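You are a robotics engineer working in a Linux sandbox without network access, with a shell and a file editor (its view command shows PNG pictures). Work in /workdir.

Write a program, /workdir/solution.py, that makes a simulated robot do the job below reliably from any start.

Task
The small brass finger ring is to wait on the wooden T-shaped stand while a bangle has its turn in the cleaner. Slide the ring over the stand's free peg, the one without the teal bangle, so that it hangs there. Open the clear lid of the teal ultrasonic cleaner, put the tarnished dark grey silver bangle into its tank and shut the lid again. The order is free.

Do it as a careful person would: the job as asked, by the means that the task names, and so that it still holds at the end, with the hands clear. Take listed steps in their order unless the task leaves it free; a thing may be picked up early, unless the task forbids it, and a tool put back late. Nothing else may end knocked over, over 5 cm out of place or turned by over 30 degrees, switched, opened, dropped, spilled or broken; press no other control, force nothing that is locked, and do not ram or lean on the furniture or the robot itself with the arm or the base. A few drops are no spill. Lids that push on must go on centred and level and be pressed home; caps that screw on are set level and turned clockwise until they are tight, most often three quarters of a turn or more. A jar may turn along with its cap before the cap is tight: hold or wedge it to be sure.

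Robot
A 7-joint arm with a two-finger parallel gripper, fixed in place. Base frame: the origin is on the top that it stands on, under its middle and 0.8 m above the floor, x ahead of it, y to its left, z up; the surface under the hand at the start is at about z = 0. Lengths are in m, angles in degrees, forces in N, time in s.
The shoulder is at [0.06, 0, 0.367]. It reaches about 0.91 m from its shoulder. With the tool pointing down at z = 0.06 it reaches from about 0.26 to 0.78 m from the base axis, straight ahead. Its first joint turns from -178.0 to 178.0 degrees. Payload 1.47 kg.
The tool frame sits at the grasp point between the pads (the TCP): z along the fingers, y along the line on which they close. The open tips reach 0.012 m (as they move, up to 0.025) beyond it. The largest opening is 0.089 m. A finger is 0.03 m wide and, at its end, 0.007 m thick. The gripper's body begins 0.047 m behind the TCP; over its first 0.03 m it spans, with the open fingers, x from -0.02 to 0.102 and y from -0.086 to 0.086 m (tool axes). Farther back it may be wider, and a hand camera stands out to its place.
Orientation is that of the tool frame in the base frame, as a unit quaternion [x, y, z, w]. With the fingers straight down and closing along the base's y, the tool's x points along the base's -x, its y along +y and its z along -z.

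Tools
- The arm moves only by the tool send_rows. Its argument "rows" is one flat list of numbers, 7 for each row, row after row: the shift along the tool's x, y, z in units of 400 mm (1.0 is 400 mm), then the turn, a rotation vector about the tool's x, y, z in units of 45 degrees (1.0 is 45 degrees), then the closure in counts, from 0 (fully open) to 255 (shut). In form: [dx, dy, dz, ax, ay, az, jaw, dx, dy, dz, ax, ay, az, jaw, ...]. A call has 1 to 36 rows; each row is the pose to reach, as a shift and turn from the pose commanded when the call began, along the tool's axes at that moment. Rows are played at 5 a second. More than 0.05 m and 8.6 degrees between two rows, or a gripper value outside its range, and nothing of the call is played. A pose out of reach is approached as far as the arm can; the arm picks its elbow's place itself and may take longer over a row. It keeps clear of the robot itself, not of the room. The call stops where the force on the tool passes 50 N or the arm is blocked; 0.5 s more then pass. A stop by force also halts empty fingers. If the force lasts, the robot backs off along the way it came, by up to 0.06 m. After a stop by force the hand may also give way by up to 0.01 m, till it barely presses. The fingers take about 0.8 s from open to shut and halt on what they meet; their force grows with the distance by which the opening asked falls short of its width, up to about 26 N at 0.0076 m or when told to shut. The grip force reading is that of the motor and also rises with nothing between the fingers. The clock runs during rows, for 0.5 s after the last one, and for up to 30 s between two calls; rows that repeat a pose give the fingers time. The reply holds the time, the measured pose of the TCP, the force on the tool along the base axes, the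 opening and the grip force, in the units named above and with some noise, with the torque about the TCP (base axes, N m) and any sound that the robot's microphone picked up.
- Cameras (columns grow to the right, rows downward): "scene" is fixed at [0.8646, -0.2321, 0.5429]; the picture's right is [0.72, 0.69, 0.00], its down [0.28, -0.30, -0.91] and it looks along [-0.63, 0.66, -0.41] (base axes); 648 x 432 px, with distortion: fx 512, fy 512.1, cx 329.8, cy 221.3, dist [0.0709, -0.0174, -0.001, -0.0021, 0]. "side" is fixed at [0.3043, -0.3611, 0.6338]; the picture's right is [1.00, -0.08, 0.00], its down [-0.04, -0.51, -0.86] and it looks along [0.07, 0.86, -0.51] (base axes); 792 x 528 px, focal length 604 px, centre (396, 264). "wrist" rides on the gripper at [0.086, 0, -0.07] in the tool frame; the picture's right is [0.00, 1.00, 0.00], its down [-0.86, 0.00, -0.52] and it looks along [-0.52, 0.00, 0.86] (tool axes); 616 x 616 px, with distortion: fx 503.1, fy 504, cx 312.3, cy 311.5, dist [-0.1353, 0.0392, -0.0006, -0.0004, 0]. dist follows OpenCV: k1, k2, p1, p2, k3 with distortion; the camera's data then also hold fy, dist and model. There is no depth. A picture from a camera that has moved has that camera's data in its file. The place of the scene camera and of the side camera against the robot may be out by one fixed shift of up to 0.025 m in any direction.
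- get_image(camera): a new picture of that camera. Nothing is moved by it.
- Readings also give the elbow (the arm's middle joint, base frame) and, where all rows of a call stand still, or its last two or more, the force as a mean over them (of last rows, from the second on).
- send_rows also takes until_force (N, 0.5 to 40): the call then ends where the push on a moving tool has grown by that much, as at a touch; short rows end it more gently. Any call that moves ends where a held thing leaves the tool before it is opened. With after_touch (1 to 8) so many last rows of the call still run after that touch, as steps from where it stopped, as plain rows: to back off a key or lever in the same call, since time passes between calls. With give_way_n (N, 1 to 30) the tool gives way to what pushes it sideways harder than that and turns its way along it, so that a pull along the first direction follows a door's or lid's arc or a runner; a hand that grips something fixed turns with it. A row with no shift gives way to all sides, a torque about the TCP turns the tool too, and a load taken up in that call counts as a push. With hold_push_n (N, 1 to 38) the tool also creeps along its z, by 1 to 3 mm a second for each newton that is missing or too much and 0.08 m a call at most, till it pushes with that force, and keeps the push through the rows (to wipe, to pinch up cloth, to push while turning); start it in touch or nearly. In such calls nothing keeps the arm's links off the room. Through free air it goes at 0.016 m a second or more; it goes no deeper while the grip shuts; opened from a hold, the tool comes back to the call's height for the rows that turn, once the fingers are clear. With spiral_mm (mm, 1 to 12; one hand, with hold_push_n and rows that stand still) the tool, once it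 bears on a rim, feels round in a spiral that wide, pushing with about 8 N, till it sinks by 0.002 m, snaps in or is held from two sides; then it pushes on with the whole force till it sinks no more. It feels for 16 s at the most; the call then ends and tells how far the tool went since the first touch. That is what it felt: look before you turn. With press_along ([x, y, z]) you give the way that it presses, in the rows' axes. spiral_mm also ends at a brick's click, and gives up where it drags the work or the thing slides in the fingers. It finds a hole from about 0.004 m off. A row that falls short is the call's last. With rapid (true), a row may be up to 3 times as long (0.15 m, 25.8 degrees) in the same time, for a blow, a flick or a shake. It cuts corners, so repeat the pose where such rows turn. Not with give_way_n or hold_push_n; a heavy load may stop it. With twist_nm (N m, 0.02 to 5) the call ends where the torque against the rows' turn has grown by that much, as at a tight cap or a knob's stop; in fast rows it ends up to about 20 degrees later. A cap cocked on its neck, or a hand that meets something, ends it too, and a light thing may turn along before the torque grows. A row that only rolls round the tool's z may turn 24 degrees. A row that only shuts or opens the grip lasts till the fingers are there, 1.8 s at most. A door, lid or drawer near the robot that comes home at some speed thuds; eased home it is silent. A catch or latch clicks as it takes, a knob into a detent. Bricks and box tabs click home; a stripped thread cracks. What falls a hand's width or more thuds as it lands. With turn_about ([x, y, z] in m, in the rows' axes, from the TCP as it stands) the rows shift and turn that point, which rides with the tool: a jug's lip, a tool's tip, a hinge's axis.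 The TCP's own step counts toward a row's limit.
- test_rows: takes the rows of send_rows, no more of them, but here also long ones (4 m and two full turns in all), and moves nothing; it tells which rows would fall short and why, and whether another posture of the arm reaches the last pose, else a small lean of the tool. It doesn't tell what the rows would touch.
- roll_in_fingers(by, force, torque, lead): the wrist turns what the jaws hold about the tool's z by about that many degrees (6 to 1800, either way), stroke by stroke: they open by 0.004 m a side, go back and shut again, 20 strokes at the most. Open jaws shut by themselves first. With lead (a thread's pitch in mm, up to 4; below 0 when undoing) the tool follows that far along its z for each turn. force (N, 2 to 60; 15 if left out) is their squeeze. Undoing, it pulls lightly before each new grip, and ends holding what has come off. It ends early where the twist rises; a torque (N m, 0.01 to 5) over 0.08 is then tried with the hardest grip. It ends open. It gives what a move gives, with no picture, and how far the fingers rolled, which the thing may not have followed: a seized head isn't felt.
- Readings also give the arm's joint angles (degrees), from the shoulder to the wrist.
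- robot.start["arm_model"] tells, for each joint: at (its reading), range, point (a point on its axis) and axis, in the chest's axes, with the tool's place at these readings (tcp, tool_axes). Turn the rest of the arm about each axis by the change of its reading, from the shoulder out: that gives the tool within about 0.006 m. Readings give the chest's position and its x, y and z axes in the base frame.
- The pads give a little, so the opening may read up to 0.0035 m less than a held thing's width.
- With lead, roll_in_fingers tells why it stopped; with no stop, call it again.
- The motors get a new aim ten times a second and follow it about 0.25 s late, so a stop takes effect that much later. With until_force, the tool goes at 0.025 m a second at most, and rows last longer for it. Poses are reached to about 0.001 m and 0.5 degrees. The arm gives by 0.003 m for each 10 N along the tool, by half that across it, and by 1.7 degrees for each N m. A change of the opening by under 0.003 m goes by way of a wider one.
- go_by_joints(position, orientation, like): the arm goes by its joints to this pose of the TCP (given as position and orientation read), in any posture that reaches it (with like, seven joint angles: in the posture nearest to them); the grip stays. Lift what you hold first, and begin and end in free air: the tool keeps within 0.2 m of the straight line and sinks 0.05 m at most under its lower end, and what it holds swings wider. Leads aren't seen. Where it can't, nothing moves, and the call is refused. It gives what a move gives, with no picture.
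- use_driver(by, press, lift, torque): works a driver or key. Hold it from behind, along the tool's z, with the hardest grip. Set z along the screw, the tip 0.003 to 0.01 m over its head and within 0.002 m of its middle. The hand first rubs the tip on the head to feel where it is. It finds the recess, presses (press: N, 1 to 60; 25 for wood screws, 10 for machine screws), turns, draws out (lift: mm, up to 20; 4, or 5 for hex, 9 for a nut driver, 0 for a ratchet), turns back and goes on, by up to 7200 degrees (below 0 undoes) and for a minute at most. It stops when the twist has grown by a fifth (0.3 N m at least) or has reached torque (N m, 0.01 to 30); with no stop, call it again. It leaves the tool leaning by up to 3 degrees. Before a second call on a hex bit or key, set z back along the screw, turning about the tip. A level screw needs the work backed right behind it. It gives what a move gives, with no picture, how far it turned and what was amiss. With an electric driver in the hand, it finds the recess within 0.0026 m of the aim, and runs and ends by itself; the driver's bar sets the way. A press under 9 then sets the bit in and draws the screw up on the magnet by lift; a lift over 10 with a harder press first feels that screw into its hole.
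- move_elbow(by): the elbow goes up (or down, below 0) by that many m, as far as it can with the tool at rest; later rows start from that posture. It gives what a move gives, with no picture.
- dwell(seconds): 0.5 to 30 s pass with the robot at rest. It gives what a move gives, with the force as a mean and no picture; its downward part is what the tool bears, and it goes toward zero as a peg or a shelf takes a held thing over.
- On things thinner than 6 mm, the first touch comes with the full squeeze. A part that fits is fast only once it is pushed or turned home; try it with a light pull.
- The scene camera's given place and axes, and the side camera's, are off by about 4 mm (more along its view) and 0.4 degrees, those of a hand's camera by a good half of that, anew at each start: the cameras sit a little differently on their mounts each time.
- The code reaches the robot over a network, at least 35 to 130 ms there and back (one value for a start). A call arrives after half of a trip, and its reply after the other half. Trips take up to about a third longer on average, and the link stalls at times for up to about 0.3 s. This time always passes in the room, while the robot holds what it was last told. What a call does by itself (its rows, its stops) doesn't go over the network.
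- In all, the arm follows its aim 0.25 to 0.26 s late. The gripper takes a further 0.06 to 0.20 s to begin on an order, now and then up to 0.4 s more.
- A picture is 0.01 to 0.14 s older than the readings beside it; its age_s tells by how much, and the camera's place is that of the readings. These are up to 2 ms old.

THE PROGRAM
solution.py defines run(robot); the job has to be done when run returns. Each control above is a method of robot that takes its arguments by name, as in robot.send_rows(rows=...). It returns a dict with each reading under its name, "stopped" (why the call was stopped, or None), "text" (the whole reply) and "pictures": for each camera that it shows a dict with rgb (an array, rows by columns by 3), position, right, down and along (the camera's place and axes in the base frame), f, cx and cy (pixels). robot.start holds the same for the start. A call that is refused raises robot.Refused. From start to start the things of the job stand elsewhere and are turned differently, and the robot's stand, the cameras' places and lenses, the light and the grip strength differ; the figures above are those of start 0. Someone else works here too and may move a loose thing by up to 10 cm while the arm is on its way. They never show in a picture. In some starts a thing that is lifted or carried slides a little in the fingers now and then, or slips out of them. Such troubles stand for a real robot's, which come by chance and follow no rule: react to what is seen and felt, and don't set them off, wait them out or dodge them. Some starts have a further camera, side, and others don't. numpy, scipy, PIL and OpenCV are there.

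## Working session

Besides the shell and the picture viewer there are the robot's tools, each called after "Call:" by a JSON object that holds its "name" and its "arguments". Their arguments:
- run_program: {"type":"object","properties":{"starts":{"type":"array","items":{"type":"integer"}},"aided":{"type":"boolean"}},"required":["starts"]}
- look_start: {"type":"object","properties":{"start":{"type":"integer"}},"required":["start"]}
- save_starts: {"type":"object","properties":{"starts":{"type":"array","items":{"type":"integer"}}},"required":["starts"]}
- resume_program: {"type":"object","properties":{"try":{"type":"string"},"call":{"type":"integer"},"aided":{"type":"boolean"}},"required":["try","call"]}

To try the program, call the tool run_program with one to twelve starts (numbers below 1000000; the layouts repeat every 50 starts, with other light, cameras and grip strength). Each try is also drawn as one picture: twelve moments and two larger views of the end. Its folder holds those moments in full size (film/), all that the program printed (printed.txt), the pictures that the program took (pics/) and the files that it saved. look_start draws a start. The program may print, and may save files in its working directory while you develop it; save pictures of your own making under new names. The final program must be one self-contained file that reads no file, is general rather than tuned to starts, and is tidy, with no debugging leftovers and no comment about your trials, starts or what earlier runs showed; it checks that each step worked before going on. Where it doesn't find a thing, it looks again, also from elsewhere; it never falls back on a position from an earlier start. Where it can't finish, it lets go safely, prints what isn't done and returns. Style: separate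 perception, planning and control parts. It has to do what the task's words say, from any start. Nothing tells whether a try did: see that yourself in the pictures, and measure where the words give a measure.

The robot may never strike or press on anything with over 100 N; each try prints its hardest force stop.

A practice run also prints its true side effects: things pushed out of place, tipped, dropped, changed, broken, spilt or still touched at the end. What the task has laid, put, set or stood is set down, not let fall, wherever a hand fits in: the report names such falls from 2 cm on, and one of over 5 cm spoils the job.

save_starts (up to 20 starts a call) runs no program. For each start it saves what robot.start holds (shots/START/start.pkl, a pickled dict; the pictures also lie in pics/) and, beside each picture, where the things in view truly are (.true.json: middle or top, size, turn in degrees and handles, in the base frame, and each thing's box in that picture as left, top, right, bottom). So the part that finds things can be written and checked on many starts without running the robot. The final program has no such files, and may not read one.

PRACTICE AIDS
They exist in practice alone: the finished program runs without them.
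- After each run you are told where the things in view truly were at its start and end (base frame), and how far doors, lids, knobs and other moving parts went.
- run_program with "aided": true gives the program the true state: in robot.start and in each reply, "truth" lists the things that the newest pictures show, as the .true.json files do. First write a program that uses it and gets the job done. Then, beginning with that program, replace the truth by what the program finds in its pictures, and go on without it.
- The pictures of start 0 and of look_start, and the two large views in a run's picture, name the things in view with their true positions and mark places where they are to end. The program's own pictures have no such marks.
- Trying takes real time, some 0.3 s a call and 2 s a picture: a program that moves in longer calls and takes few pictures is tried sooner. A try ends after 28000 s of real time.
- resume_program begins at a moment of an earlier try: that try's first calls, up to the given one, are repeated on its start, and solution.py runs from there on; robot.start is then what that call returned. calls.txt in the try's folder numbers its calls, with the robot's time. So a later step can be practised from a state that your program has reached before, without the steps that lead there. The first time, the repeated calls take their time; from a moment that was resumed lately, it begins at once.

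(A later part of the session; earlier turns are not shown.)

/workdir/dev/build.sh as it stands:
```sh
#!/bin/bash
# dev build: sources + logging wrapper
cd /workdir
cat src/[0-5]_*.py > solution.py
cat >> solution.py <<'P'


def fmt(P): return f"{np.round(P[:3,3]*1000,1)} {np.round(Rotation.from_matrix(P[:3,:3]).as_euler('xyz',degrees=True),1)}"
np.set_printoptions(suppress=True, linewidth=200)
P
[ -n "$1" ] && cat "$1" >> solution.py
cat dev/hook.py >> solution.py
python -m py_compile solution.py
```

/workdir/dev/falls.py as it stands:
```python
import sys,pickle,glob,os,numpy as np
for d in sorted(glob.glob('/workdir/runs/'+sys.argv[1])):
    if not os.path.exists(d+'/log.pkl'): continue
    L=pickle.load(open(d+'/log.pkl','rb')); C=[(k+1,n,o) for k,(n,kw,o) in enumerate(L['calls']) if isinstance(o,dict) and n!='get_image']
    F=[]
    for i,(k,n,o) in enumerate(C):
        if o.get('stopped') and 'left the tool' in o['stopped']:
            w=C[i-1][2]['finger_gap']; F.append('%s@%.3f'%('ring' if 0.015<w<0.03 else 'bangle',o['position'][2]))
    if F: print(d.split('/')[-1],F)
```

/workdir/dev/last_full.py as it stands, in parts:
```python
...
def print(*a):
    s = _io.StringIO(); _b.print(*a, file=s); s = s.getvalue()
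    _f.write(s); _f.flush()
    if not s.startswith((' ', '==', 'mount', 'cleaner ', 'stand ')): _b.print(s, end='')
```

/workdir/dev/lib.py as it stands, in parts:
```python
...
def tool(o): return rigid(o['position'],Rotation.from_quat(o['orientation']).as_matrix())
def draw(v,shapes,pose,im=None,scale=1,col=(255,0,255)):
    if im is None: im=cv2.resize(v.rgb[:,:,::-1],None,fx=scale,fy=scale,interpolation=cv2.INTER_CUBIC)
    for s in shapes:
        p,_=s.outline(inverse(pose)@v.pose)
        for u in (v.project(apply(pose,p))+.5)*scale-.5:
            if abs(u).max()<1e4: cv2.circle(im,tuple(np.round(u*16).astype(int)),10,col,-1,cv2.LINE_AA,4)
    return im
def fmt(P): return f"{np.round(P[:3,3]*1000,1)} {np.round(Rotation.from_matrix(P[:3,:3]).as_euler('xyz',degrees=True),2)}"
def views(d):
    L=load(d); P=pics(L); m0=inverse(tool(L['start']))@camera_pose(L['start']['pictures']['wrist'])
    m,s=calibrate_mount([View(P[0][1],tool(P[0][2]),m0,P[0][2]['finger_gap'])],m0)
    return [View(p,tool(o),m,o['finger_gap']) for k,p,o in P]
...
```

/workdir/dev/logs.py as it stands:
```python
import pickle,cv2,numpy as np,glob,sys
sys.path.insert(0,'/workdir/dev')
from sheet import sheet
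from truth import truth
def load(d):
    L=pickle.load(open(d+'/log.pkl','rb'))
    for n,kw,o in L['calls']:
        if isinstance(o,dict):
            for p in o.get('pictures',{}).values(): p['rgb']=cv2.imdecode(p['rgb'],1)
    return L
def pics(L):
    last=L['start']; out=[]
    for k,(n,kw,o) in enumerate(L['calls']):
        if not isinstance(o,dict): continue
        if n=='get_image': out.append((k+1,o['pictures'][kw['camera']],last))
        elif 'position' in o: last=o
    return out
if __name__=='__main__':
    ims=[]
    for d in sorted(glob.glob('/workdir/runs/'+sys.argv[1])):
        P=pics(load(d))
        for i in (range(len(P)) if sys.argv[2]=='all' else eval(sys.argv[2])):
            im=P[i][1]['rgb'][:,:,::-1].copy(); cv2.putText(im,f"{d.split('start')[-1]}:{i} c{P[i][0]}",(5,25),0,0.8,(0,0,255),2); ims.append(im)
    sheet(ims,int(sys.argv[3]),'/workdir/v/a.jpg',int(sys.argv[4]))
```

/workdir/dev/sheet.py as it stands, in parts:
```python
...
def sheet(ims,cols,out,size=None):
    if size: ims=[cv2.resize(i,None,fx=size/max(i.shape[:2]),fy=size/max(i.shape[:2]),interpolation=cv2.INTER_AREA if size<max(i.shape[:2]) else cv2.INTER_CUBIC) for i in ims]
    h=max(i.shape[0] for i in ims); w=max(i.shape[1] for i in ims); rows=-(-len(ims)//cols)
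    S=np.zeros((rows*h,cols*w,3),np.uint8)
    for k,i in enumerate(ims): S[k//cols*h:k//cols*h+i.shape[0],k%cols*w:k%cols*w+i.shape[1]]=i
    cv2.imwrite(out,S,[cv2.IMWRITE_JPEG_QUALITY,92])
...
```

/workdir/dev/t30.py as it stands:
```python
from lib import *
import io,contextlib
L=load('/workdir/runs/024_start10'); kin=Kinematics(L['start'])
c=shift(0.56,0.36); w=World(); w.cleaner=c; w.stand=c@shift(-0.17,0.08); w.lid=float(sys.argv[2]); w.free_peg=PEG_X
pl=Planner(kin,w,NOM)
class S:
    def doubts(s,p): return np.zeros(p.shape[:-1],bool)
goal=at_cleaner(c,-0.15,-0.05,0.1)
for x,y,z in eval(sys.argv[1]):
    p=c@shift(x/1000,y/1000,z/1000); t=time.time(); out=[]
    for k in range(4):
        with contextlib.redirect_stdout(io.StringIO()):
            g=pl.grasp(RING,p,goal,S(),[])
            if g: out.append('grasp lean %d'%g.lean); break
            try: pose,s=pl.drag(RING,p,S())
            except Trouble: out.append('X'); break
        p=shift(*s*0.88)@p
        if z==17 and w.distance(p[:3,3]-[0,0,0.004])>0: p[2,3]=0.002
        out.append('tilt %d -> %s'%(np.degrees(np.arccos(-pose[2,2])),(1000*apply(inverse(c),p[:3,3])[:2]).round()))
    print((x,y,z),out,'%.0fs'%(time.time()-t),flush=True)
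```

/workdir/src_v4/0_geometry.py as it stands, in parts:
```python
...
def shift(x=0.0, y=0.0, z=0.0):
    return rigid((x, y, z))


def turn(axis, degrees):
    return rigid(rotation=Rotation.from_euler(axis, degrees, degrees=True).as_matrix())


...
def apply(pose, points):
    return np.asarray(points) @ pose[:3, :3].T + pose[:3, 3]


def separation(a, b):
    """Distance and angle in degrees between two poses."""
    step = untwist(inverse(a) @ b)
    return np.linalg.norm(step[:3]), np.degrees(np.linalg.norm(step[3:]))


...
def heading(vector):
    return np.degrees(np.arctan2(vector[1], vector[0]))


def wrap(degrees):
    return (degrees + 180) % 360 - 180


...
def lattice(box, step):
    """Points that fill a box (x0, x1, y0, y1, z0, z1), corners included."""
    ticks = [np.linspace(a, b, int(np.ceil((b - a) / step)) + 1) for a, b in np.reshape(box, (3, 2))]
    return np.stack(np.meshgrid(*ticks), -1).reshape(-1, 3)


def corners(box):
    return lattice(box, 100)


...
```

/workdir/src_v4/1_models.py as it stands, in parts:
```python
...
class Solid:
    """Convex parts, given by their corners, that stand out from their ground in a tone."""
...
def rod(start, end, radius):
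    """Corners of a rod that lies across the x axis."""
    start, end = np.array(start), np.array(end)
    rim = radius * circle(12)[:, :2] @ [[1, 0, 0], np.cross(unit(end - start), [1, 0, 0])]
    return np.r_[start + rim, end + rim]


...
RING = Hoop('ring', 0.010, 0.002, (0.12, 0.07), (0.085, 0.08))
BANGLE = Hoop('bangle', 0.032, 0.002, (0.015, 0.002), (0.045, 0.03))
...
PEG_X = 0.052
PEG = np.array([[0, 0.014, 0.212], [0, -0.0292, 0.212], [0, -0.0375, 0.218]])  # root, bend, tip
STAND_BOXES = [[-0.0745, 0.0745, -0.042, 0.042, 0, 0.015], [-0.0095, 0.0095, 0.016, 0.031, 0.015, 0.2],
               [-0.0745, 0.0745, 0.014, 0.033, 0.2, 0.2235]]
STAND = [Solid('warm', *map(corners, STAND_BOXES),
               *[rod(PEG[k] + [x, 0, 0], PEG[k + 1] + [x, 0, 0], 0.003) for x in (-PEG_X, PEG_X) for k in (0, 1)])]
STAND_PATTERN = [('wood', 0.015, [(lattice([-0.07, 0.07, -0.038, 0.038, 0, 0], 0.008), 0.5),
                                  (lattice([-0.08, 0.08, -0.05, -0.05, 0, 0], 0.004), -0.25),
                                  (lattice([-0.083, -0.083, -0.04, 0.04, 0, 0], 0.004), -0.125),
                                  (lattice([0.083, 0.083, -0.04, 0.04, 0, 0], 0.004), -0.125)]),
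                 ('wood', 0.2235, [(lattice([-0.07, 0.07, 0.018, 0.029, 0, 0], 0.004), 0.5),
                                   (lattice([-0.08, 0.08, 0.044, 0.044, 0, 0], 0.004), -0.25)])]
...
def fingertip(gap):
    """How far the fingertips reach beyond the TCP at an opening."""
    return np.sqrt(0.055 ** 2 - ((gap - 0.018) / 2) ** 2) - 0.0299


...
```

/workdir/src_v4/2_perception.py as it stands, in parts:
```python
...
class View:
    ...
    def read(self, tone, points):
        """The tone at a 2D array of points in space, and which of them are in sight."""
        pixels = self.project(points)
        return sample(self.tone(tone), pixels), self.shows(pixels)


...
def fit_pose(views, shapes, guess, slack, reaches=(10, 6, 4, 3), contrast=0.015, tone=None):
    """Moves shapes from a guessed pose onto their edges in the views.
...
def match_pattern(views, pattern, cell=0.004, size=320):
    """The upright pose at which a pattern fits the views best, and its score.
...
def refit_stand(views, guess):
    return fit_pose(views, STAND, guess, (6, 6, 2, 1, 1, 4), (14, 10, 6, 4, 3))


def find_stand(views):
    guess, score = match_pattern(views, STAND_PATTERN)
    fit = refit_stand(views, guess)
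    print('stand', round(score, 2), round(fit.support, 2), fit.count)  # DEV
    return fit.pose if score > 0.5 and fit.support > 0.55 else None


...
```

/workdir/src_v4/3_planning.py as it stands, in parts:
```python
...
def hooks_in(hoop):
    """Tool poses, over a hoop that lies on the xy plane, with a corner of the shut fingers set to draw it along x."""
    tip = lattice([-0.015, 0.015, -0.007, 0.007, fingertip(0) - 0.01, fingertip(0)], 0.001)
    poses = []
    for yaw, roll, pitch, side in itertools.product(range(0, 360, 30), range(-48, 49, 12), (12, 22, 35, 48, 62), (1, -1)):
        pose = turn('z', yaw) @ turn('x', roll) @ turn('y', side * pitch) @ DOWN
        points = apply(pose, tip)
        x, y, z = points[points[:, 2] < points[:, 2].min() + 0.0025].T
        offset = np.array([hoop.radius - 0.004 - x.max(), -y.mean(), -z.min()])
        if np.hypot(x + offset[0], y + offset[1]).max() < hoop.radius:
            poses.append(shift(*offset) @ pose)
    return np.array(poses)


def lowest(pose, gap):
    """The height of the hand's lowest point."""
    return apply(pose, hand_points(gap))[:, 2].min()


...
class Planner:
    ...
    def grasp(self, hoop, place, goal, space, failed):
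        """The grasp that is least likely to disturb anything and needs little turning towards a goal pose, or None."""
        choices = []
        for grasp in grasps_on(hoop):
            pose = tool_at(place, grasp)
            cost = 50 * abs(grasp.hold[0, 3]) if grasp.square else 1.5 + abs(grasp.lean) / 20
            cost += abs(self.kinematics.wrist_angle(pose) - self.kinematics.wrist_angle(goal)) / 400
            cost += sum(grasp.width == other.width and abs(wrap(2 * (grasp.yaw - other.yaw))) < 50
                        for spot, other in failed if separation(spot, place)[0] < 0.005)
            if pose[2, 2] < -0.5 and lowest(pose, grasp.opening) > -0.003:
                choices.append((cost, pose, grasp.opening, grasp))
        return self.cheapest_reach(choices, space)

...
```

```bash
cd /workdir && cat > dev/t32.py <<'E'
from lib import *
ims=[]
for d in ['030_start4','030_start27','030_start18']:
    V=views('/workdir/runs/'+d)
    k=[i for i,v in enumerate(V) if abs(v.tool[2,3]-0.26)<0.008 and abs(v.tool[2,2])<0.45][0]
    ov=[v for v in V[1:k] if v.tool[2,3]>0.35]
    g=find_stand(ov); print(d,k,len(ov),fmt(g))
    f=refit_stand([V[k]],g); print(fmt(f.pose),f.support)
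    ims.append(draw(V[k],STAND,f.pose))
    up=shift(*g[:2,3])@turn('z',heading(g[:,0]))
    for name,gg in (('up',up),('up-3',up@shift(y=-0.003)),('up+3',up@shift(y=0.003))):
        f2=refit_stand([V[k]],gg); print('  ',name,fmt(f2.pose),f2.support)
    f=refit_stand(ov+[V[k]],g); print('  joint',fmt(f.pose),f.support)
    f=refit_stand([V[k]],f.pose); print('  joint+own',fmt(f.pose),f.support)
sheet(ims,3,'/workdir/v/a.jpg',616)
E
cd dev && python t32.py
```

```text
stand 0.85 0.91 369
030_start4 5 2 [389.4 445.1   2. ] [1.15 1.56 0.24]
[389.  447.4   1.2] [1.81 1.7  0.34] 0.7918454935622318
   up [389.  447.4   1.1] [1.77 1.69 0.34] 0.7913978494623656
   up-3 [389.  447.4   1.1] [1.76 1.69 0.33] 0.7913978494623656
   up+3 [389.  447.4   1.1] [1.78 1.69 0.33] 0.7913978494623656
  joint [389.1 445.9   1.1] [1.28 1.67 0.25] 0.7947178871548619
  joint+own [389.  447.4   1.2] [1.82 1.7  0.35] 0.7870967741935484
stand 0.59 0.92 369
030_start27 5 2 [390.1 444.1   2.1] [0.92 1.38 0.36]
[389.4 448.4   1.7] [2.14 1.54 0.52] 0.7575757575757576
   up [389.5 448.5   1.5] [2.09 1.53 0.51] 0.7619047619047619
   up-3 [389.5 448.5   1.5] [2.09 1.53 0.52] 0.7619047619047619
   up+3 [389.5 448.5   1.5] [2.09 1.53 0.51] 0.7597402597402597
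  joint [389.5 442.4   2.1] [0.46 1.5  0.34] 0.8569711538461539
  joint+own [389.4 448.4   1.7] [2.12 1.55 0.52] 0.7554112554112554
stand 0.77 0.91 369
030_start18 5 2 [388.3 443.9   1.8] [1.05 1.66 0.24]
[389.4 446.1   0.8] [1.64 1.56 0.4 ] 0.7799564270152506
   up [389.4 446.1   0.7] [1.59 1.55 0.39] 0.7809110629067245
   up-3 [389.4 446.1   0.7] [1.59 1.55 0.4 ] 0.7830802603036876
   up+3 [389.4 446.2   0.7] [1.59 1.55 0.39] 0.7852494577006508
  joint [389.3 445.    0.7] [1.22 1.5  0.23] 0.7917675544794189
  joint+own [389.4 446.2   0.7] [1.63 1.56 0.4 ] 0.7830802603036876
```

View /workdir/v/a.jpg

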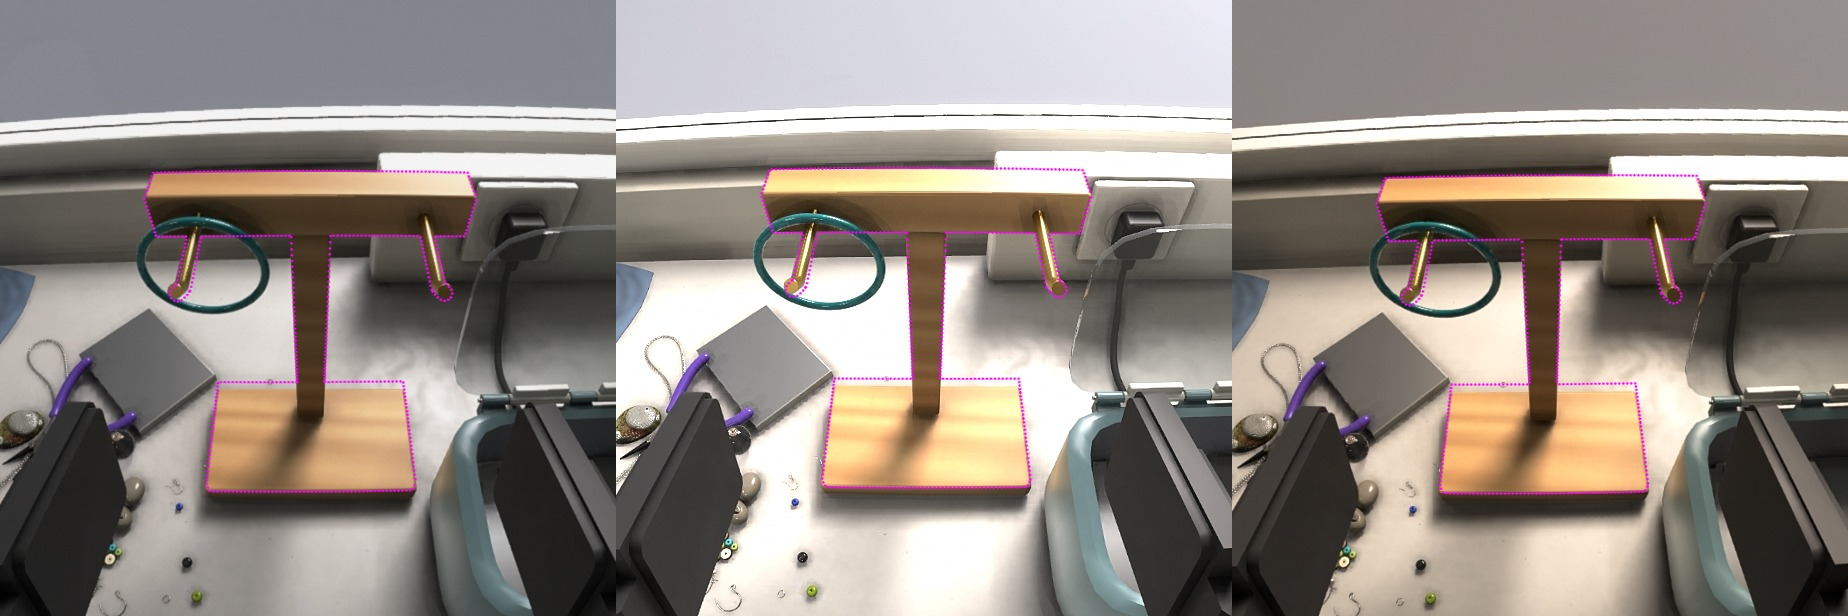

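```bash
cd /workdir && cat > dev/t33.py <<'E'
from lib import *
import io,contextlib,os
def mk(z0):
    b=[list(x) for x in STAND_BOXES]; b[0][4]=z0
    return [Solid('warm', *map(corners, b),*STAND[0].parts[3:])]
A,B=mk(0),mk(0.0145)
seen=set()
for d in sorted(glob.glob('/workdir/runs/0[23]*_start*'))[::-1]:
    s=d.split('start')[1]
    if s in seen or not os.path.exists(d+'/log.pkl') or d.split('/')[-1][:3] in('025','026','027','028'): continue
    V=views(d)
    ks=[i for i,v in enumerate(V) if abs(v.tool[2,3]-0.26)<0.008 and abs(v.tool[2,2])<0.45]
    if not ks: continue
    seen.add(s); k=ks[0]
    ov=[v for v in V[1:k] if v.tool[2,3]>0.35]
    g,_=match_pattern(ov,STAND_PATTERN)
    out=[]
    for S in (A,B):
        f=fit_pose(ov,S,g,(6,6,2,1,1,4),(14,10,6,4,3))
        f1=fit_pose([V[k]],S,f.pose,(6,6,2,1,1,4),(14,10,6,4,3))
        out.append('%5.1f %.2f > y %5.1f z %4.1f roll %4.1f tipz %.1f %.2f'%(f.pose[1,3]*1e3,f.support,f1.pose[1,3]*1e3,f1.pose[2,3]*1e3,np.degrees(f1.pose[2,1]),1e3*apply(f1.pose,PEG[2]+[PEG_X,0,0])[2],f1.support))
    print(d.split('/')[-1].ljust(12),' | '.join(out),flush=True)
E
cd dev && python t33.py
```

```text
030_start9   443.3 0.86 > y 440.5 z  0.6 roll -0.2 tipz 217.1 0.88 | 440.8 0.91 > y 440.7 z  0.6 roll -0.1 tipz 217.1 0.89
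030_start7   441.7 0.93 > y 442.3 z  1.5 roll  0.3 tipz 217.9 0.92 | 440.4 0.98 > y 442.0 z  1.6 roll  0.2 tipz 218.1 0.92
030_start5   442.7 0.97 > y 441.2 z  1.7 roll  0.2 tipz 218.0 0.96 | 440.8 0.90 > y 435.6 z  2.3 roll -1.3 tipz 219.6 0.81
030_start4   445.1 0.91 > y 447.4 z  1.2 roll  1.8 tipz 216.2 0.79 | 442.5 0.94 > y 441.3 z  1.6 roll  0.1 tipz 217.9 0.94
030_start29  443.1 0.90 > y 441.2 z  1.2 roll  0.1 tipz 217.7 0.85 | 441.1 0.95 > y 441.1 z  1.3 roll  0.1 tipz 217.8 0.86
030_start28  442.2 0.88 > y 441.7 z  1.0 roll  0.1 tipz 217.6 0.87 | 441.2 0.93 > y 441.5 z  1.1 roll  0.1 tipz 217.7 0.87
030_start27  444.1 0.92 > y 448.4 z  1.7 roll  2.1 tipz 216.7 0.76 | 441.9 0.96 > y 442.4 z  2.1 roll  0.5 tipz 218.4 0.90
030_start26  443.2 0.85 > y 440.4 z  1.6 roll  0.1 tipz 217.8 0.94 | 440.4 0.78 > y 434.9 z  2.3 roll -1.4 tipz 219.4 0.80
030_start22  441.7 0.89 > y 442.2 z  2.0 roll  0.3 tipz 218.6 0.93 | 440.5 0.95 > y 441.8 z  2.1 roll  0.3 tipz 218.7 0.94
030_start20  443.8 0.99 > y 441.7 z  1.8 roll  0.3 tipz 218.0 0.89 | 442.0 0.98 > y 441.3 z  1.9 roll  0.2 tipz 218.2 0.89
030_start18  443.9 0.91 > y 446.1 z  0.8 roll  1.6 tipz 216.1 0.78 | 441.1 0.93 > y 440.1 z  1.1 roll -0.1 tipz 217.7 0.94
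030_start15  439.9 0.81 > y 440.7 z  1.8 roll  0.1 tipz 218.5 0.94 | 439.7 0.90 > y 441.1 z  1.7 roll  0.1 tipz 218.3 0.93
029_start25  444.3 0.94 > y 441.7 z  1.6 roll  0.2 tipz 217.9 0.95 | 442.4 0.93 > y 441.3 z  1.8 roll  0.1 tipz 218.1 0.96
029_start1   442.9 0.91 > y 441.1 z  1.4 roll  0.1 tipz 217.9 0.89 | 440.7 0.95 > y 441.0 z  1.3 roll  0.1 tipz 217.9 0.89
024_start2   444.2 0.86 > y 441.7 z  1.7 roll  0.3 tipz 218.1 0.94 | 442.0 0.98 > y 441.8 z  1.6 roll  0.4 tipz 218.0 0.93
024_start10  443.1 0.91 > y 442.3 z  2.6 roll  0.4 tipz 218.9 0.96 | 441.4 0.90 > y 442.0 z  2.7 roll  0.4 tipz 219.1 0.96
021_start23  443.1 0.86 > y 448.1 z  1.1 roll  1.9 tipz 216.2 0.78 | 441.4 0.90 > y 442.0 z  1.5 roll  0.3 tipz 217.9 0.92
```

```bash
cd /workdir && cat dev/ed.py && python - <<'E'
import re
def sub(f,a,b):
    s=open(f).read(); assert s.count(a)==1,(f,a,s.count(a)); open(f,'w').write(s.replace(a,b))
sub('src/1_models.py',"""STAND = [Solid('warm', *map(corners, STAND_BOXES),
               *[rod(PEG[k] + [x, 0, 0], PEG[k + 1] + [x, 0, 0], 0.003) for x in (-PEG_X, PEG_X) for k in (0, 1)])]
""","""STAND_PARTS = [*map(corners, STAND_BOXES[1:]),
               *[rod(PEG[k] + [x, 0, 0], PEG[k + 1] + [x, 0, 0], 0.003) for x in (-PEG_X, PEG_X) for k in (0, 1)]]
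STAND_LOOKS = [Solid('warm', corners(foot), *STAND_PARTS)  # with the sides of the foot lit, and with them in shade
               for foot in (STAND_BOXES[0], STAND_BOXES[0][:4] + [0.0145, 0.015])]
""")
sub('src/2_perception.py',"""    return fit_pose(views, STAND, guess, (6, 6, 2, 1, 1, 4), (14, 10, 6, 4, 3))
""","""    fits = [fit_pose(views, [look], guess, (6, 6, 2, 1, 1, 4), (14, 10, 6, 4, 3)) for look in STAND_LOOKS]
    return max(fits, key=lambda fit: fit.support)
""")
sub('src/3_planning.py','''    """Tool poses, over a hoop that lies on the xy plane, with a corner of the shut fingers set to draw it along x."""
    tip = lattice([-0.015, 0.015, -0.007, 0.007, fingertip(0) - 0.01, fingertip(0)], 0.001)
''','''    """Tool poses, over a hoop that lies on the xy plane, with a corner of the shut fingers set to draw it along x.

    The corner fits into the hoop, and its leading side is steep enough not to ride over the wire.
    """
    tip = lattice([-0.015, 0.015, -0.007, 0.007, fingertip(0) - 0.008, fingertip(0)], 0.0005)
''')
sub('src/3_planning.py','''        if np.hypot(x + offset[0], y + offset[1]).max() < hoop.radius:
''','''        overhang = x.max() - x[z < z.min() + 0.0001].max()
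        if np.hypot(x + offset[0], y + offset[1]).max() < hoop.radius and overhang < 0.0021:
''')
sub('src/3_planning.py','''            cost += sum(grasp.width == other.width and abs(wrap(2 * (grasp.yaw - other.yaw))) < 50
                        for spot, other in failed if separation(spot, place)[0] < 0.005)
            if pose[2, 2] < -0.5 and lowest(pose, grasp.opening) > -0.003:
                choices.append((cost, pose, grasp.opening, grasp))
''','''            failures = sum(grasp.width == other.width and abs(wrap(2 * (grasp.yaw - other.yaw))) < 50
                           for spot, other in failed if separation(spot, place)[0] < 0.005)
            if failures < 2 and pose[2, 2] < -0.5 and lowest(pose, grasp.opening) > -0.003:
                choices.append((cost + failures, pose, grasp.opening, grasp))
''')
E
grep -n "STAND\b" src/*.py; cd dev && cat > t34.py <<'E'
from lib import *
t=time.time(); H=hooks_in(RING); print(len(H),time.time()-t, len(hooks_in(BANGLE)))
print(np.histogram(np.degrees(np.arccos(-H[:,2,2])),np.arange(0,90,10))[0])
E
python t34.py; python t30.py "[(-105,8,2),(-112,5,2),(-101,0,2),(-101,-20,2),(-101,-40,2),(-105,22,2),(-120,22,2),(-140,22,2),(-108,50,17),(-120,60,17),(-55,-22,37),(-58,0,37),(-50,-30,37)]" 98
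```

```text
def edit(p,*pairs):
    p='/workdir/src/'+p; s=open(p).read()
    for a,b in pairs:
        assert s.count(a)==1,(p,a,s.count(a))
        s=s.replace(a,b)
    open(p,'w').write(s)
def between(p,a,b,new):
    p='/workdir/src/'+p; s=open(p).read(); i=s.index(a); j=s.index(b,i) if b else len(s)
    open(p,'w').write(s[:i]+new+s[j:])
354 2.1058759689331055 410
[ 0 10 38 70 86 52 78 20]
(-105, 8, 2) ['tilt 37 -> [-133.  -11.]', 'grasp lean 0'] 7s
(-112, 5, 2) ['grasp lean 58'] 2s
(-101, 0, 2) ['tilt 41 -> [-118.   -3.]', 'grasp lean 50'] 6s
(-101, -20, 2) ['tilt 41 -> [-134.  -27.]', 'grasp lean 0'] 4s
(-101, -40, 2) ['grasp lean 0'] 0s
(-105, 22, 2) ['X'] 7s
(-120, 22, 2) ['tilt 41 -> [-139.   -6.]', 'grasp lean -22'] 8s
(-140, 22, 2) ['grasp lean 58'] 1s
(-108, 50, 17) ['tilt 51 -> [-101.   17.]', 'X'] 13s
(-120, 60, 17) ['tilt 37 -> [-148.   41.]', 'grasp lean -30'] 3s
(-55, -22, 37) ['X'] 7s
(-58, 0, 37) ['X'] 7s
(-50, -30, 37) ['X'] 7s
```

```bash
cd /workdir && dev/build.sh
```

```text
(no output)
```

Call:
{"name": "run_program", "arguments": {"starts": [4,30,31,32,33,34]}}

```text
start 4: the program ran to its end; ended at 278 s after 151 calls; force stops 0; side effects: none; picture: runs/031_start4/film.png
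truly, at the start (base frame, m): grimy brass ring middle [0.317, 0.087, 0.002], turned -86.0 degrees; right peg of the stand top [0.447, 0.43, 0.215], turned 0.0 degrees; cleaner's lid middle [0.56, 0.358, 0.095], turned to -0.0 degrees (shut 0.0, open 100.0); grimy silver bangle middle [0.427, -0.021, 0.002], turned -73.0 degrees; cleaner's tank top [0.56, 0.36, 0.035], turned 0.0 degrees; enamelled bangle middle [0.343, 0.444, 0.191], turned 0.0 degrees; engraved barrel bead middle [0.164, 0.356, 0.006], turned -65.0 degrees; engraved barrel bead middle [0.136, 0.339, 0.005], turned 99.0 degrees; wire hoop middle [0.122, 0.412, 0.004], turned 62.0 degrees; spiral bead earring middle [0.199, 0.392, 0.006], turned 0.0 degrees; abalone shell middle [0.154, 0.457, 0.008], turned 0.0 degrees; wire hoop middle [0.123, 0.413, 0.003], turned 80.0 degrees; brooch needle middle [0.17, 0.383, 0.002], turned to -0.0 degrees (shut 0.0, open 120.0); zigzag tube bead middle [0.133, 0.325, 0.004], turned 71.0 degrees; wire hoop middle [0.122, 0.411, 0.002], turned 65.0 degrees; zigzag tube bead middle [0.145, 0.322, 0.004], turned -173.0 degrees
truly, at the end (base frame, m): grimy brass ring middle [0.447, 0.427, 0.208], turned 5.0 degrees; right peg of the stand top [0.447, 0.43, 0.215], turned 0.0 degrees; cleaner's lid middle [0.56, 0.358, 0.095], turned to -0.0 degrees (shut 0.0, open 100.0); grimy silver bangle middle [0.562, 0.36, 0.038], turned -44.0 degrees; cleaner's tank top [0.56, 0.36, 0.035], turned 0.0 degrees; ultrasonic cleaner middle [0.56, 0.341, 0.046], turned 0.0 degrees; cleaner's time key middle [0.52, 0.28, 0.035], slid to -0.0 (shut 0.0, open 0.002); cleaner's start key middle [0.6, 0.28, 0.035], slid to -0.0 (shut 0.0, open 0.002); enamelled bangle middle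 [0.343, 0.444, 0.191], turned 0.0 degrees; display stand middle [0.393, 0.44, 0.114], turned 0.0 degrees; UV lamp middle [0.775, 0.38, 0.036], turned 0.0 degrees; ultrasonic cleaner cord middle [0.562, 0.519, 0.011]; UV lamp's start key middle [0.815, 0.35, 0.073], slid to -0.0 (shut 0.0, open 0.002); ultrasonic cleaner plug middle [0.57, 0.598, 0.08], turned 0.0 degrees; UV lamp's drawer middle [0.775, 0.355, 0.018], slid to 0.0 (shut 0.0, open 0.085); resin bezel pendant middle [0.71, 0.163, 0.002], turned 0.0 degrees
truly, parts that move: cleaner's lid turns from 0 (shut) to 100 (open) degrees: -0 at the start, -0 to 97.8 on the way, -0 at the end; brooch needle turns from 0 (shut) to 120 (open) degrees: -0 at the start, -0 to -0 on the way, -0 at the end; threaded glass bead turns from -152 (shut) to 168 (open) degrees: -0 at the start, -0 to -0 on the way, -0 at the end; cleaner's time key slides from 0 (shut) to 2 (open) mm: -0 at the start, -0 to -0 on the way, -0 at the end; earring hook turns from -100 (shut) to 100 (open) degrees: -0 at the start, -0 to -0 on the way, -0 at the end; cleaner's start key slides from 0 (shut) to 2 (open) mm: -0 at the start, -0 to -0 on the way, -0 at the end; UV lamp's start key slides from 0 (shut) to 2 (open) mm: -0 at the start, -0 to -0 on the way, -0 at the end; UV lamp's drawer slides from 0 (shut) to 85 (open) mm: 0 at the start, 0 to 0 on the way, 0 at the end
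The job is done.

start 30: the program ran to its end; ended at 400 s after 225 calls; force stops 0; side effects: none; picture: runs/031_start30/film.png
truly, at the start (base frame, m): grimy brass ring middle [0.262, 0.107, 0.002], turned -123.0 degrees; right peg of the stand top [0.447, 0.43, 0.215], turned 0.0 degrees; cleaner's lid middle [0.56, 0.358, 0.095], turned to -0.0 degrees (shut 0.0, open 100.0); grimy silver bangle middle [0.556, -0.014, 0.002], turned -55.0 degrees
truly, at the end (base frame, m): grimy brass ring middle [0.448, 0.429, 0.208], turned 19.0 degrees; right peg of the stand top [0.447, 0.43, 0.215], turned 0.0 degrees; cleaner's lid middle [0.56, 0.358, 0.095], turned to -0.0 degrees (shut 0.0, open 100.0); grimy silver bangle middle [0.557, 0.36, 0.038], turned -33.0 degrees; cleaner's tank top [0.56, 0.36, 0.035], turned 0.0 degrees; ultrasonic cleaner middle [0.56, 0.341, 0.046], turned 0.0 degrees; cleaner's time key middle [0.52, 0.28, 0.035], slid to -0.0 (shut 0.0, open 0.002); cleaner's start key middle [0.6, 0.28, 0.035], slid to -0.0 (shut 0.0, open 0.002); enamelled bangle middle [0.343, 0.444, 0.191], turned 0.0 degrees; display stand middle [0.393, 0.44, 0.114], turned 0.0 degrees; UV lamp middle [0.775, 0.38, 0.036], turned 0.0 degrees; ultrasonic cleaner cord middle [0.562, 0.519, 0.011]; UV lamp's start key middle [0.815, 0.35, 0.073], slid to -0.0 (shut 0.0, open 0.002); ultrasonic cleaner plug middle [0.57, 0.598, 0.08], turned 0.0 degrees; UV lamp's drawer middle [0.775, 0.355, 0.018], slid to 0.0 (shut 0.0, open 0.085); resin bezel pendant middle [0.71, 0.163, 0.002], turned 0.0 degrees
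truly, parts that move: cleaner's lid turns from 0 (shut) to 100 (open) degrees: -0 at the start, -0 to 98.2 on the way, -0 at the end; cleaner's time key slides from 0 (shut) to 2 (open) mm: -0 at the start, -0 to -0 on the way, -0 at the end; earring hook turns from -100 (shut) to 100 (open) degrees: -0 at the start, -0 to -0 on the way, -0 at the end; cleaner's start key slides from 0 (shut) to 2 (open) mm: -0 at the start, -0 to -0 on the way, -0 at the end; UV lamp's start key slides from 0 (shut) to 2 (open) mm: -0 at the start, -0 to -0 on the way, -0 at the end; UV lamp's drawer slides from 0 (shut) to 85 (open) mm: 0 at the start, 0 to 0 on the way, 0 at the end; organiser lid turns from 0 (shut) to 178 (open) degrees: -0 at the start, -0 to -0 on the way, -0 at the end; top drawer unit drawer slides from 0 (shut) to 455 (open) mm: 0 at the start, 0 to 0 on the way, 0 at the end
go_to: there is no clear way to where the hand has to go
go_to: there is no clear way to where the hand has to go
go_to: there is no clear way to where the hand has to go
hang_ring: the held thing left the tool; the commanded pose is now the measured one
check_hold: the ring slipped out of the fingers
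hang_ring: stopped in row 4: the held thing left the tool; the commanded pose is now the measured one
check_hold: the ring slipped out of the fingers
load_bangle: stopped in row 11: the held thing left the tool; the commanded pose is now the measured one
check_hold: the bangle slipped out of the fingers
The job is done.

start 31: the program ran to its end; ended at 391 s after 215 calls; force stops 0; side effects: none; picture: runs/031_start31/film.png
truly, at the start (base frame, m): grimy brass ring middle [0.563, 0.097, 0.002], turned -1.0 degrees; right peg of the stand top [0.447, 0.43, 0.215], turned 0.0 degrees; cleaner's lid middle [0.56, 0.358, 0.095], turned to -0.0 degrees (shut 0.0, open 100.0); grimy silver bangle middle [0.389, 0.021, 0.002], turned -106.0 degrees; cleaner's tank top [0.56, 0.36, 0.035], turned 0.0 degrees; enamelled bangle middle [0.343, 0.444, 0.191], turned 0.0 degrees; display stand middle [0.393, 0.44, 0.114], turned 0.0 degrees; amber resin bead middle [0.244, 0.436, 0.012], turned 0.0 degrees; whole cowrie shell middle [0.259, 0.403, 0.005], turned -89.0 degrees; small wooden bead middle [0.295, 0.392, 0.002], turned -152.0 degrees; ear wire middle [0.289, 0.407, 0.001], turned -129.0 degrees; pliers handle middle [0.216, 0.447, 0.01], turned to -0.0 degrees (shut 0.0, open 26.0); ground-open cowrie shell middle [0.241, 0.404, 0.005], turned -96.0 degrees; ground-open cowrie shell middle [0.252, 0.383, 0.006], turned -30.0 degrees
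truly, at the end (base frame, m): grimy brass ring middle [0.448, 0.427, 0.208], turned -2.0 degrees; right peg of the stand top [0.448, 0.43, 0.215], turned 0.0 degrees; cleaner's lid middle [0.56, 0.358, 0.095], turned to -0.0 degrees (shut 0.0, open 100.0); grimy silver bangle middle [0.56, 0.358, 0.038], turned -91.0 degrees; cleaner's tank top [0.56, 0.36, 0.035], turned 0.0 degrees; ultrasonic cleaner middle [0.56, 0.341, 0.046], turned 0.0 degrees; cleaner's start key middle [0.6, 0.28, 0.035], slid to -0.0 (shut 0.0, open 0.002); cleaner's time key middle [0.52, 0.28, 0.035], slid to -0.0 (shut 0.0, open 0.002); enamelled bangle middle [0.343, 0.444, 0.191], turned 0.0 degrees; display stand middle [0.393, 0.44, 0.114], turned 0.0 degrees; UV lamp middle [0.775, 0.38, 0.036], turned 0.0 degrees; ultrasonic cleaner cord middle [0.562, 0.519, 0.011]; UV lamp's start key middle [0.815, 0.35, 0.073], slid to -0.0 (shut 0.0, open 0.002); ultrasonic cleaner plug middle [0.57, 0.598, 0.08], turned 0.0 degrees; UV lamp's drawer middle [0.775, 0.355, 0.018], slid to 0.0 (shut 0.0, open 0.085); resin bezel pendant middle [0.71, 0.163, 0.002], turned 0.0 degrees
truly, parts that move: cleaner's lid turns from 0 (shut) to 100 (open) degrees: -0 at the start, -0 to 97.8 on the way, -0 at the end; pliers handle turns from 0 (shut) to 26 (open) degrees: -0 at the start, -0 to -0 on the way, -0 at the end; cleaner's time key slides from 0 (shut) to 2 (open) mm: -0 at the start, -0 to -0 on the way, -0 at the end; earring hook turns from -100 (shut) to 100 (open) degrees: -0 at the start, -0 to -0 on the way, -0 at the end; cleaner's start key slides from 0 (shut) to 2 (open) mm: -0 at the start, -0 to -0 on the way, -0 at the end; UV lamp's start key slides from 0 (shut) to 2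 (open) mm: -0 at the start, -0 to -0 on the way, -0 at the end; UV lamp's drawer slides from 0 (shut) to 85 (open) mm: 0 at the start, 0 to 0 on the way, 0 at the end
hang_ring: stopped in row 5: the held thing left the tool; the commanded pose is now the measured one
check_hold: the ring slipped out of the fingers
hang_ring: stopped in row 3: the held thing left the tool; the commanded pose is now the measured one
check_hold: the ring slipped out of the fingers
The job is done.

start 32: the program ran to its end; ended at 305 s after 157 calls; force stops 0; side effects: none; picture: runs/031_start32/film.png
truly, at the start (base frame, m): grimy brass ring middle [0.613, 0.212, 0.002], turned 9.0 degrees; right peg of the stand top [0.497, 0.43, 0.215], turned 0.0 degrees; cleaner's lid middle [0.61, 0.358, 0.095], turned to -0.0 degrees (shut 0.0, open 100.0); grimy silver bangle middle [0.47, 0.009, 0.002], turned 75.0 degrees; cleaner's tank top [0.61, 0.36, 0.035], turned 0.0 degrees
truly, at the end (base frame, m): grimy brass ring middle [0.498, 0.427, 0.208], turned -5.0 degrees; right peg of the stand top [0.498, 0.43, 0.215], turned 0.0 degrees; cleaner's lid middle [0.61, 0.358, 0.095], turned to -0.0 degrees (shut 0.0, open 100.0); grimy silver bangle middle [0.613, 0.36, 0.038], turned 90.0 degrees; cleaner's tank top [0.61, 0.36, 0.035], turned 0.0 degrees; ultrasonic cleaner middle [0.61, 0.341, 0.046], turned 0.0 degrees; cleaner's start key middle [0.65, 0.28, 0.035], slid to -0.0 (shut 0.0, open 0.002); cleaner's time key middle [0.57, 0.28, 0.035], slid to -0.0 (shut 0.0, open 0.002); enamelled bangle middle [0.393, 0.444, 0.191], turned 0.0 degrees; display stand middle [0.443, 0.44, 0.114], turned 0.0 degrees; UV lamp middle [0.825, 0.38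, 0.036], turned 0.0 degrees; ultrasonic cleaner cord middle [0.612, 0.519, 0.011]; UV lamp's start key middle [0.865, 0.35, 0.073], slid to -0.0 (shut 0.0, open 0.002); UV lamp's drawer middle [0.825, 0.355, 0.018], slid to 0.0 (shut 0.0, open 0.085); ultrasonic cleaner plug middle [0.62, 0.598, 0.08], turned 0.0 degrees; resin bezel pendant middle [0.76, 0.163, 0.002], turned 0.0 degrees
truly, parts that move: cleaner's lid turns from 0 (shut) to 100 (open) degrees: -0 at the start, -0 to 98.1 on the way, -0 at the end; cleaner's time key slides from 0 (shut) to 2 (open) mm: -0 at the start, -0 to -0 on the way, -0 at the end; earring hook turns from -100 (shut) to 100 (open) degrees: -0 at the start, -0 to -0 on the way, -0 at the end; cleaner's start key slides from 0 (shut) to 2 (open) mm: -0 at the start, -0 to -0 on the way, -0 at the end; UV lamp's start key slides from 0 (shut) to 2 (open) mm: -0 at the start, -0 to -0 on the way, -0 at the end; UV lamp's drawer slides from 0 (shut) to 85 (open) mm: 0 at the start, 0 to 0 on the way, 0 at the end
The job is done.

start 33: the program ran to its end; ended at 392 s after 216 calls; force stops 0; side effects: none; picture: runs/031_start33/film.png
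truly, at the start (base frame, m): grimy brass ring middle [0.683, 0.11, 0.002], turned -58.0 degrees; right peg of the stand top [0.447, 0.43, 0.215], turned 0.0 degrees; cleaner's lid middle [0.56, 0.358, 0.095], turned to -0.0 degrees (shut 0.0, open 100.0); grimy silver bangle middle [0.561, 0.044, 0.002], turned 98.0 degrees; cleaner's tank top [0.56, 0.36, 0.035], turned 0.0 degrees; enamelled bangle middle [0.343, 0.444, 0.191], turned 0.0 degrees; engraved barrel bead middle [0.164, 0.356, 0.006], turned -65.0 degrees; engraved barrel bead middle [0.136, 0.339, 0.005], turned 99.0 degrees; zigzag tube bead middle [0.145, 0.313, 0.005], turned 80.0 degrees; zigzag tube bead middle [0.145, 0.322, 0.004], turned -173.0 degrees; quartz nugget bead middle [0.201, 0.315, 0.005], turned 0.0 degrees; zigzag tube bead middle [0.131, 0.316, 0.005], turned 60.0 degrees; zigzag tube bead middle [0.133, 0.325, 0.004], turned 71.0 degrees; zigzag tube bead middle [0.136, 0.308, 0.004], turned 105.0 degrees; threaded glass bead middle [0.217, 0.339, 0.005], turned to -0.0 degrees (shut -152.0, open 168.0); glass barrel charm middle [0.208, 0.293, 0.006], turned -75.0 degrees
truly, at the end (base frame, m): grimy brass ring middle [0.447, 0.427, 0.208], turned 8.0 degrees; right peg of the stand top [0.448, 0.43, 0.215], turned 0.0 degrees; cleaner's lid middle [0.56, 0.358, 0.095], turned to -0.0 degrees (shut 0.0, open 100.0); grimy silver bangle middle [0.56, 0.36, 0.038], turned 113.0 degrees; cleaner's tank top [0.56, 0.36, 0.035], turned 0.0 degrees; ultrasonic cleaner middle [0.56, 0.341, 0.046], turned 0.0 degrees; cleaner's time key middle [0.52, 0.28, 0.035], slid to -0.0 (shut 0.0, open 0.002); cleaner's start key middle [0.6, 0.28, 0.035], slid to -0.0 (shut 0.0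, open 0.002); enamelled bangle middle [0.343, 0.444, 0.191], turned 0.0 degrees; display stand middle [0.393, 0.44, 0.114], turned 0.0 degrees; UV lamp middle [0.775, 0.38, 0.036], turned 0.0 degrees; ultrasonic cleaner cord middle [0.562, 0.519, 0.011]; UV lamp's start key middle [0.815, 0.35, 0.073], slid to -0.0 (shut 0.0, open 0.002); ultrasonic cleaner plug middle [0.57, 0.598, 0.08], turned 0.0 degrees; UV lamp's drawer middle [0.775, 0.355, 0.018], slid to 0.0 (shut 0.0, open 0.085); resin bezel pendant middle [0.71, 0.163, 0.002], turned 0.0 degrees
truly, parts that move: cleaner's lid turns from 0 (shut) to 100 (open) degrees: -0 at the start, -0 to 97.8 on the way, -0 at the end; threaded glass bead turns from -152 (shut) to 168 (open) degrees: -0 at the start, -0 to -0 on the way, -0 at the end; earring hook turns from -100 (shut) to 100 (open) degrees: -0 at the start, -0 to -0 on the way, -0 at the end; cleaner's time key slides from 0 (shut) to 2 (open) mm: -0 at the start, -0 to -0 on the way, -0 at the end; cleaner's start key slides from 0 (shut) to 2 (open) mm: -0 at the start, -0 to -0 on the way, -0 at the end; UV lamp's start key slides from 0 (shut) to 2 (open) mm: -0 at the start, -0 to -0 on the way, -0 at the end; UV lamp's drawer slides from 0 (shut) to 85 (open) mm: 0 at the start, 0 to 0 on the way, 0 at the end; polisher's switch turns from -10 (shut) to 10 (open) degrees: -10 at the start, -10 to -10 on the way, -10 at the end
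hang_ring: stopped in row 11: the held thing left the tool; the commanded pose is now the measured one
check_hold: the ring slipped out of the fingers
hang_ring: stopped in row 10: the held thing left the tool; the commanded pose is now the measured one
check_hold: the ring slipped out of the fingers
The job is done.

start 34: the program ran to its end; ended at 270 s after 145 calls; force stops 0; side effects: none; picture: runs/031_start34/film.png
truly, at the start (base frame, m): grimy brass ring middle [0.427, 0.04, 0.002], turned 119.0 degrees; right peg of the stand top [0.447, 0.43, 0.215], turned 0.0 degrees; cleaner's lid middle [0.56, 0.358, 0.095], turned to -0.0 degrees (shut 0.0, open 100.0); grimy silver bangle middle [0.542, -0.029, 0.002], turned -118.0 degrees; cleaner's tank top [0.56, 0.36, 0.035], turned 0.0 degrees; enamelled bangle middle [0.343, 0.444, 0.191], turned 0.0 degrees; display stand middle [0.393, 0.44, 0.114], turned 0.0 degrees; amber resin bead middle [0.244, 0.436, 0.012], turned 0.0 degrees
truly, at the end (base frame, m): grimy brass ring middle [0.448, 0.427, 0.208], turned -178.0 degrees; right peg of the stand top [0.448, 0.43, 0.215], turned 0.0 degrees; cleaner's lid middle [0.56, 0.358, 0.095], turned to -0.0 degrees (shut 0.0, open 100.0); grimy silver bangle middle [0.557, 0.361, 0.038], turned -87.0 degrees; cleaner's tank top [0.56, 0.36, 0.035], turned 0.0 degrees; ultrasonic cleaner middle [0.56, 0.341, 0.046], turned 0.0 degrees; cleaner's time key middle [0.52, 0.28, 0.035], slid to -0.0 (shut 0.0, open 0.002); cleaner's start key middle [0.6, 0.28, 0.035], slid to -0.0 (shut 0.0, open 0.002); enamelled bangle middle [0.343, 0.444, 0.191], turned 0.0 degrees; display stand middle [0.393, 0.44, 0.114], turned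 0.0 degrees; UV lamp middle [0.775, 0.38, 0.036], turned 0.0 degrees; ultrasonic cleaner cord middle [0.562, 0.519, 0.011]; UV lamp's start key middle [0.815, 0.35, 0.073], slid to -0.0 (shut 0.0, open 0.002); UV lamp's drawer middle [0.775, 0.355, 0.018], slid to 0.0 (shut 0.0, open 0.085); ultrasonic cleaner plug middle [0.57, 0.598, 0.08], turned 0.0 degrees; resin bezel pendant middle [0.71, 0.163, 0.002], turned 0.0 degrees
truly, parts that move: cleaner's lid turns from 0 (shut) to 100 (open) degrees: -0 at the start, -0 to 98.3 on the way, -0 at the end; cleaner's time key slides from 0 (shut) to 2 (open) mm: -0 at the start, -0 to -0 on the way, -0 at the end; earring hook turns from -100 (shut) to 100 (open) degrees: -0 at the start, -0 to -0 on the way, -0 at the end; cleaner's start key slides from 0 (shut) to 2 (open) mm: -0 at the start, -0 to -0 on the way, -0 at the end; UV lamp's start key slides from 0 (shut) to 2 (open) mm: -0 at the start, -0 to -0 on the way, -0 at the end; UV lamp's drawer slides from 0 (shut) to 85 (open) mm: 0 at the start, 0 to 0 on the way, 0 at the end; top drawer unit drawer slides from 0 (shut) to 455 (open) mm: 0 at the start, 0 to 0 on the way, 0 at the end
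The job is done.
```

```bash
cd /workdir && head -22 runs/031_start30/dev.txt | cut -c1-150; cat dev/x_drop.py; ls dev/x_*; cat dev/x_resume.py 2>/dev/null; python dev/falls.py "03*"
```

```text
== get_bearings
    travel [ 443.7 -102.7  414.7] [-180.   -40.1  -15. ] [-15. -44.  -0. 157.   0.  27.  -0.] legs 3
   [refused] go_by_joints it found no way there; nothing moved
go_to: there is no clear way to where the hand has to go
    travel [443.6 102.9 414.7] [-180.   -40.1   15. ] [ 15. -44.  -0. 157.   0.  27.  -0.] legs 3
   [refused] go_by_joints it found no way there; nothing moved
go_to: there is no clear way to where the hand has to go
    travel [ 340.9 -280.8  414.7] [-180.   -40.1  -45. ] [-45. -44.  -0. 157.   0.  27.  -0.] legs 3
   [refused] go_by_joints it found no way there; nothing moved
go_to: there is no clear way to where the hand has to go
    travel [340.8 280.9 414.7] [-180.   -40.1   45. ] [ 45. -44.  -0. 157.   0.  27.  -0.] legs 3
mount [-2.2  0.2  0.7] [ 0. -0. -0.] 0.7601809954751131
    travel [342.4 279.4 415.4] [180.  -40.1  45. ] [ 45. -44.  -0. 156.   0.  28.  -1.] legs 1
    ring [0.2628 0.1085 0.002 ] strength 1.32 support 1.00 96 [0.109 0.058] mismatch 0.20
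    travel [444.2 100.8 415.4] [180.  -40.1  15. ] [ 15. -44.  -0. 156.   0.  28.  -1.] legs 1
    ring [0.2632 0.1081 0.002 ] strength 1.30 support 1.00 96 [0.109 0.056] mismatch 0.22
    bangle [ 0.5568 -0.0129  0.002 ] strength 0.51 support 0.96 96 [0.032 0.017] mismatch 0.63
cleaner 0.82 [0.81, 0.64] 353
stand 0.91 0.99 367
== open_lid
    travel [557.3 324.5 241. ] [-180.   -13.1 -101.5] [ 38.  37.  -2.  79.  -8.  75. 140.] legs 3
  cleaner [559.8 359.4  -0.2] [-0.  -0.  -0.1] support 0.81 319


_POS = eval(open('/workdir/dev/startpos.txt').read())
_SCN = eval(open('/workdir/dev/scn.txt').read())
def run(robot):
    n = min(_POS, key=lambda k: np.linalg.norm(np.subtract(_POS[k], robot.start['position'])))
    where, x, y, z = _SCN[n]
    job = Job(robot); job.get_bearings(); job.open_lid(); job.look_at_stand()
    arm, w = job.arm, job.world
    job.take_ring_deeply()
    hold = inverse(job.held[1].hold)
    if where == 'stand':
        arm.move(at_stand(w.stand, w.free_peg, -0.085, 0.228) @ hold); arm.mark()
        arm.feel(at_stand(w.stand, x / 1000, y / 1000, z / 1000) @ hold, force=3)
    else:
        arm.move(at_height(arm.aim, 0.024, 0.115)); 
        arm.move(at_cleaner(w.cleaner, x / 1000, y / 1000, 0.13) @ hold)
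    arm.grip(0.032)
    print('let go at', fmt(inverse(w.cleaner) @ arm.pose))
    job.guarded(job.check_hold)
    print('result', job.achieve(job.hang_ring, job.ring_hangs, 3))
dev/x_drop.py
dev/x_lean.py
dev/x_nook.py
030_start18 ['ring@0.060', 'ring@0.060', 'ring@0.059']
030_start22 ['bangle@0.053']
030_start4 ['ring@0.129']
030_start7 ['bangle@0.055', 'bangle@0.126']
031_start30 ['ring@0.186', 'ring@0.062', 'bangle@0.070']
031_start31 ['ring@0.060', 'ring@0.059']
031_start33 ['ring@0.060', 'ring@0.060']
```

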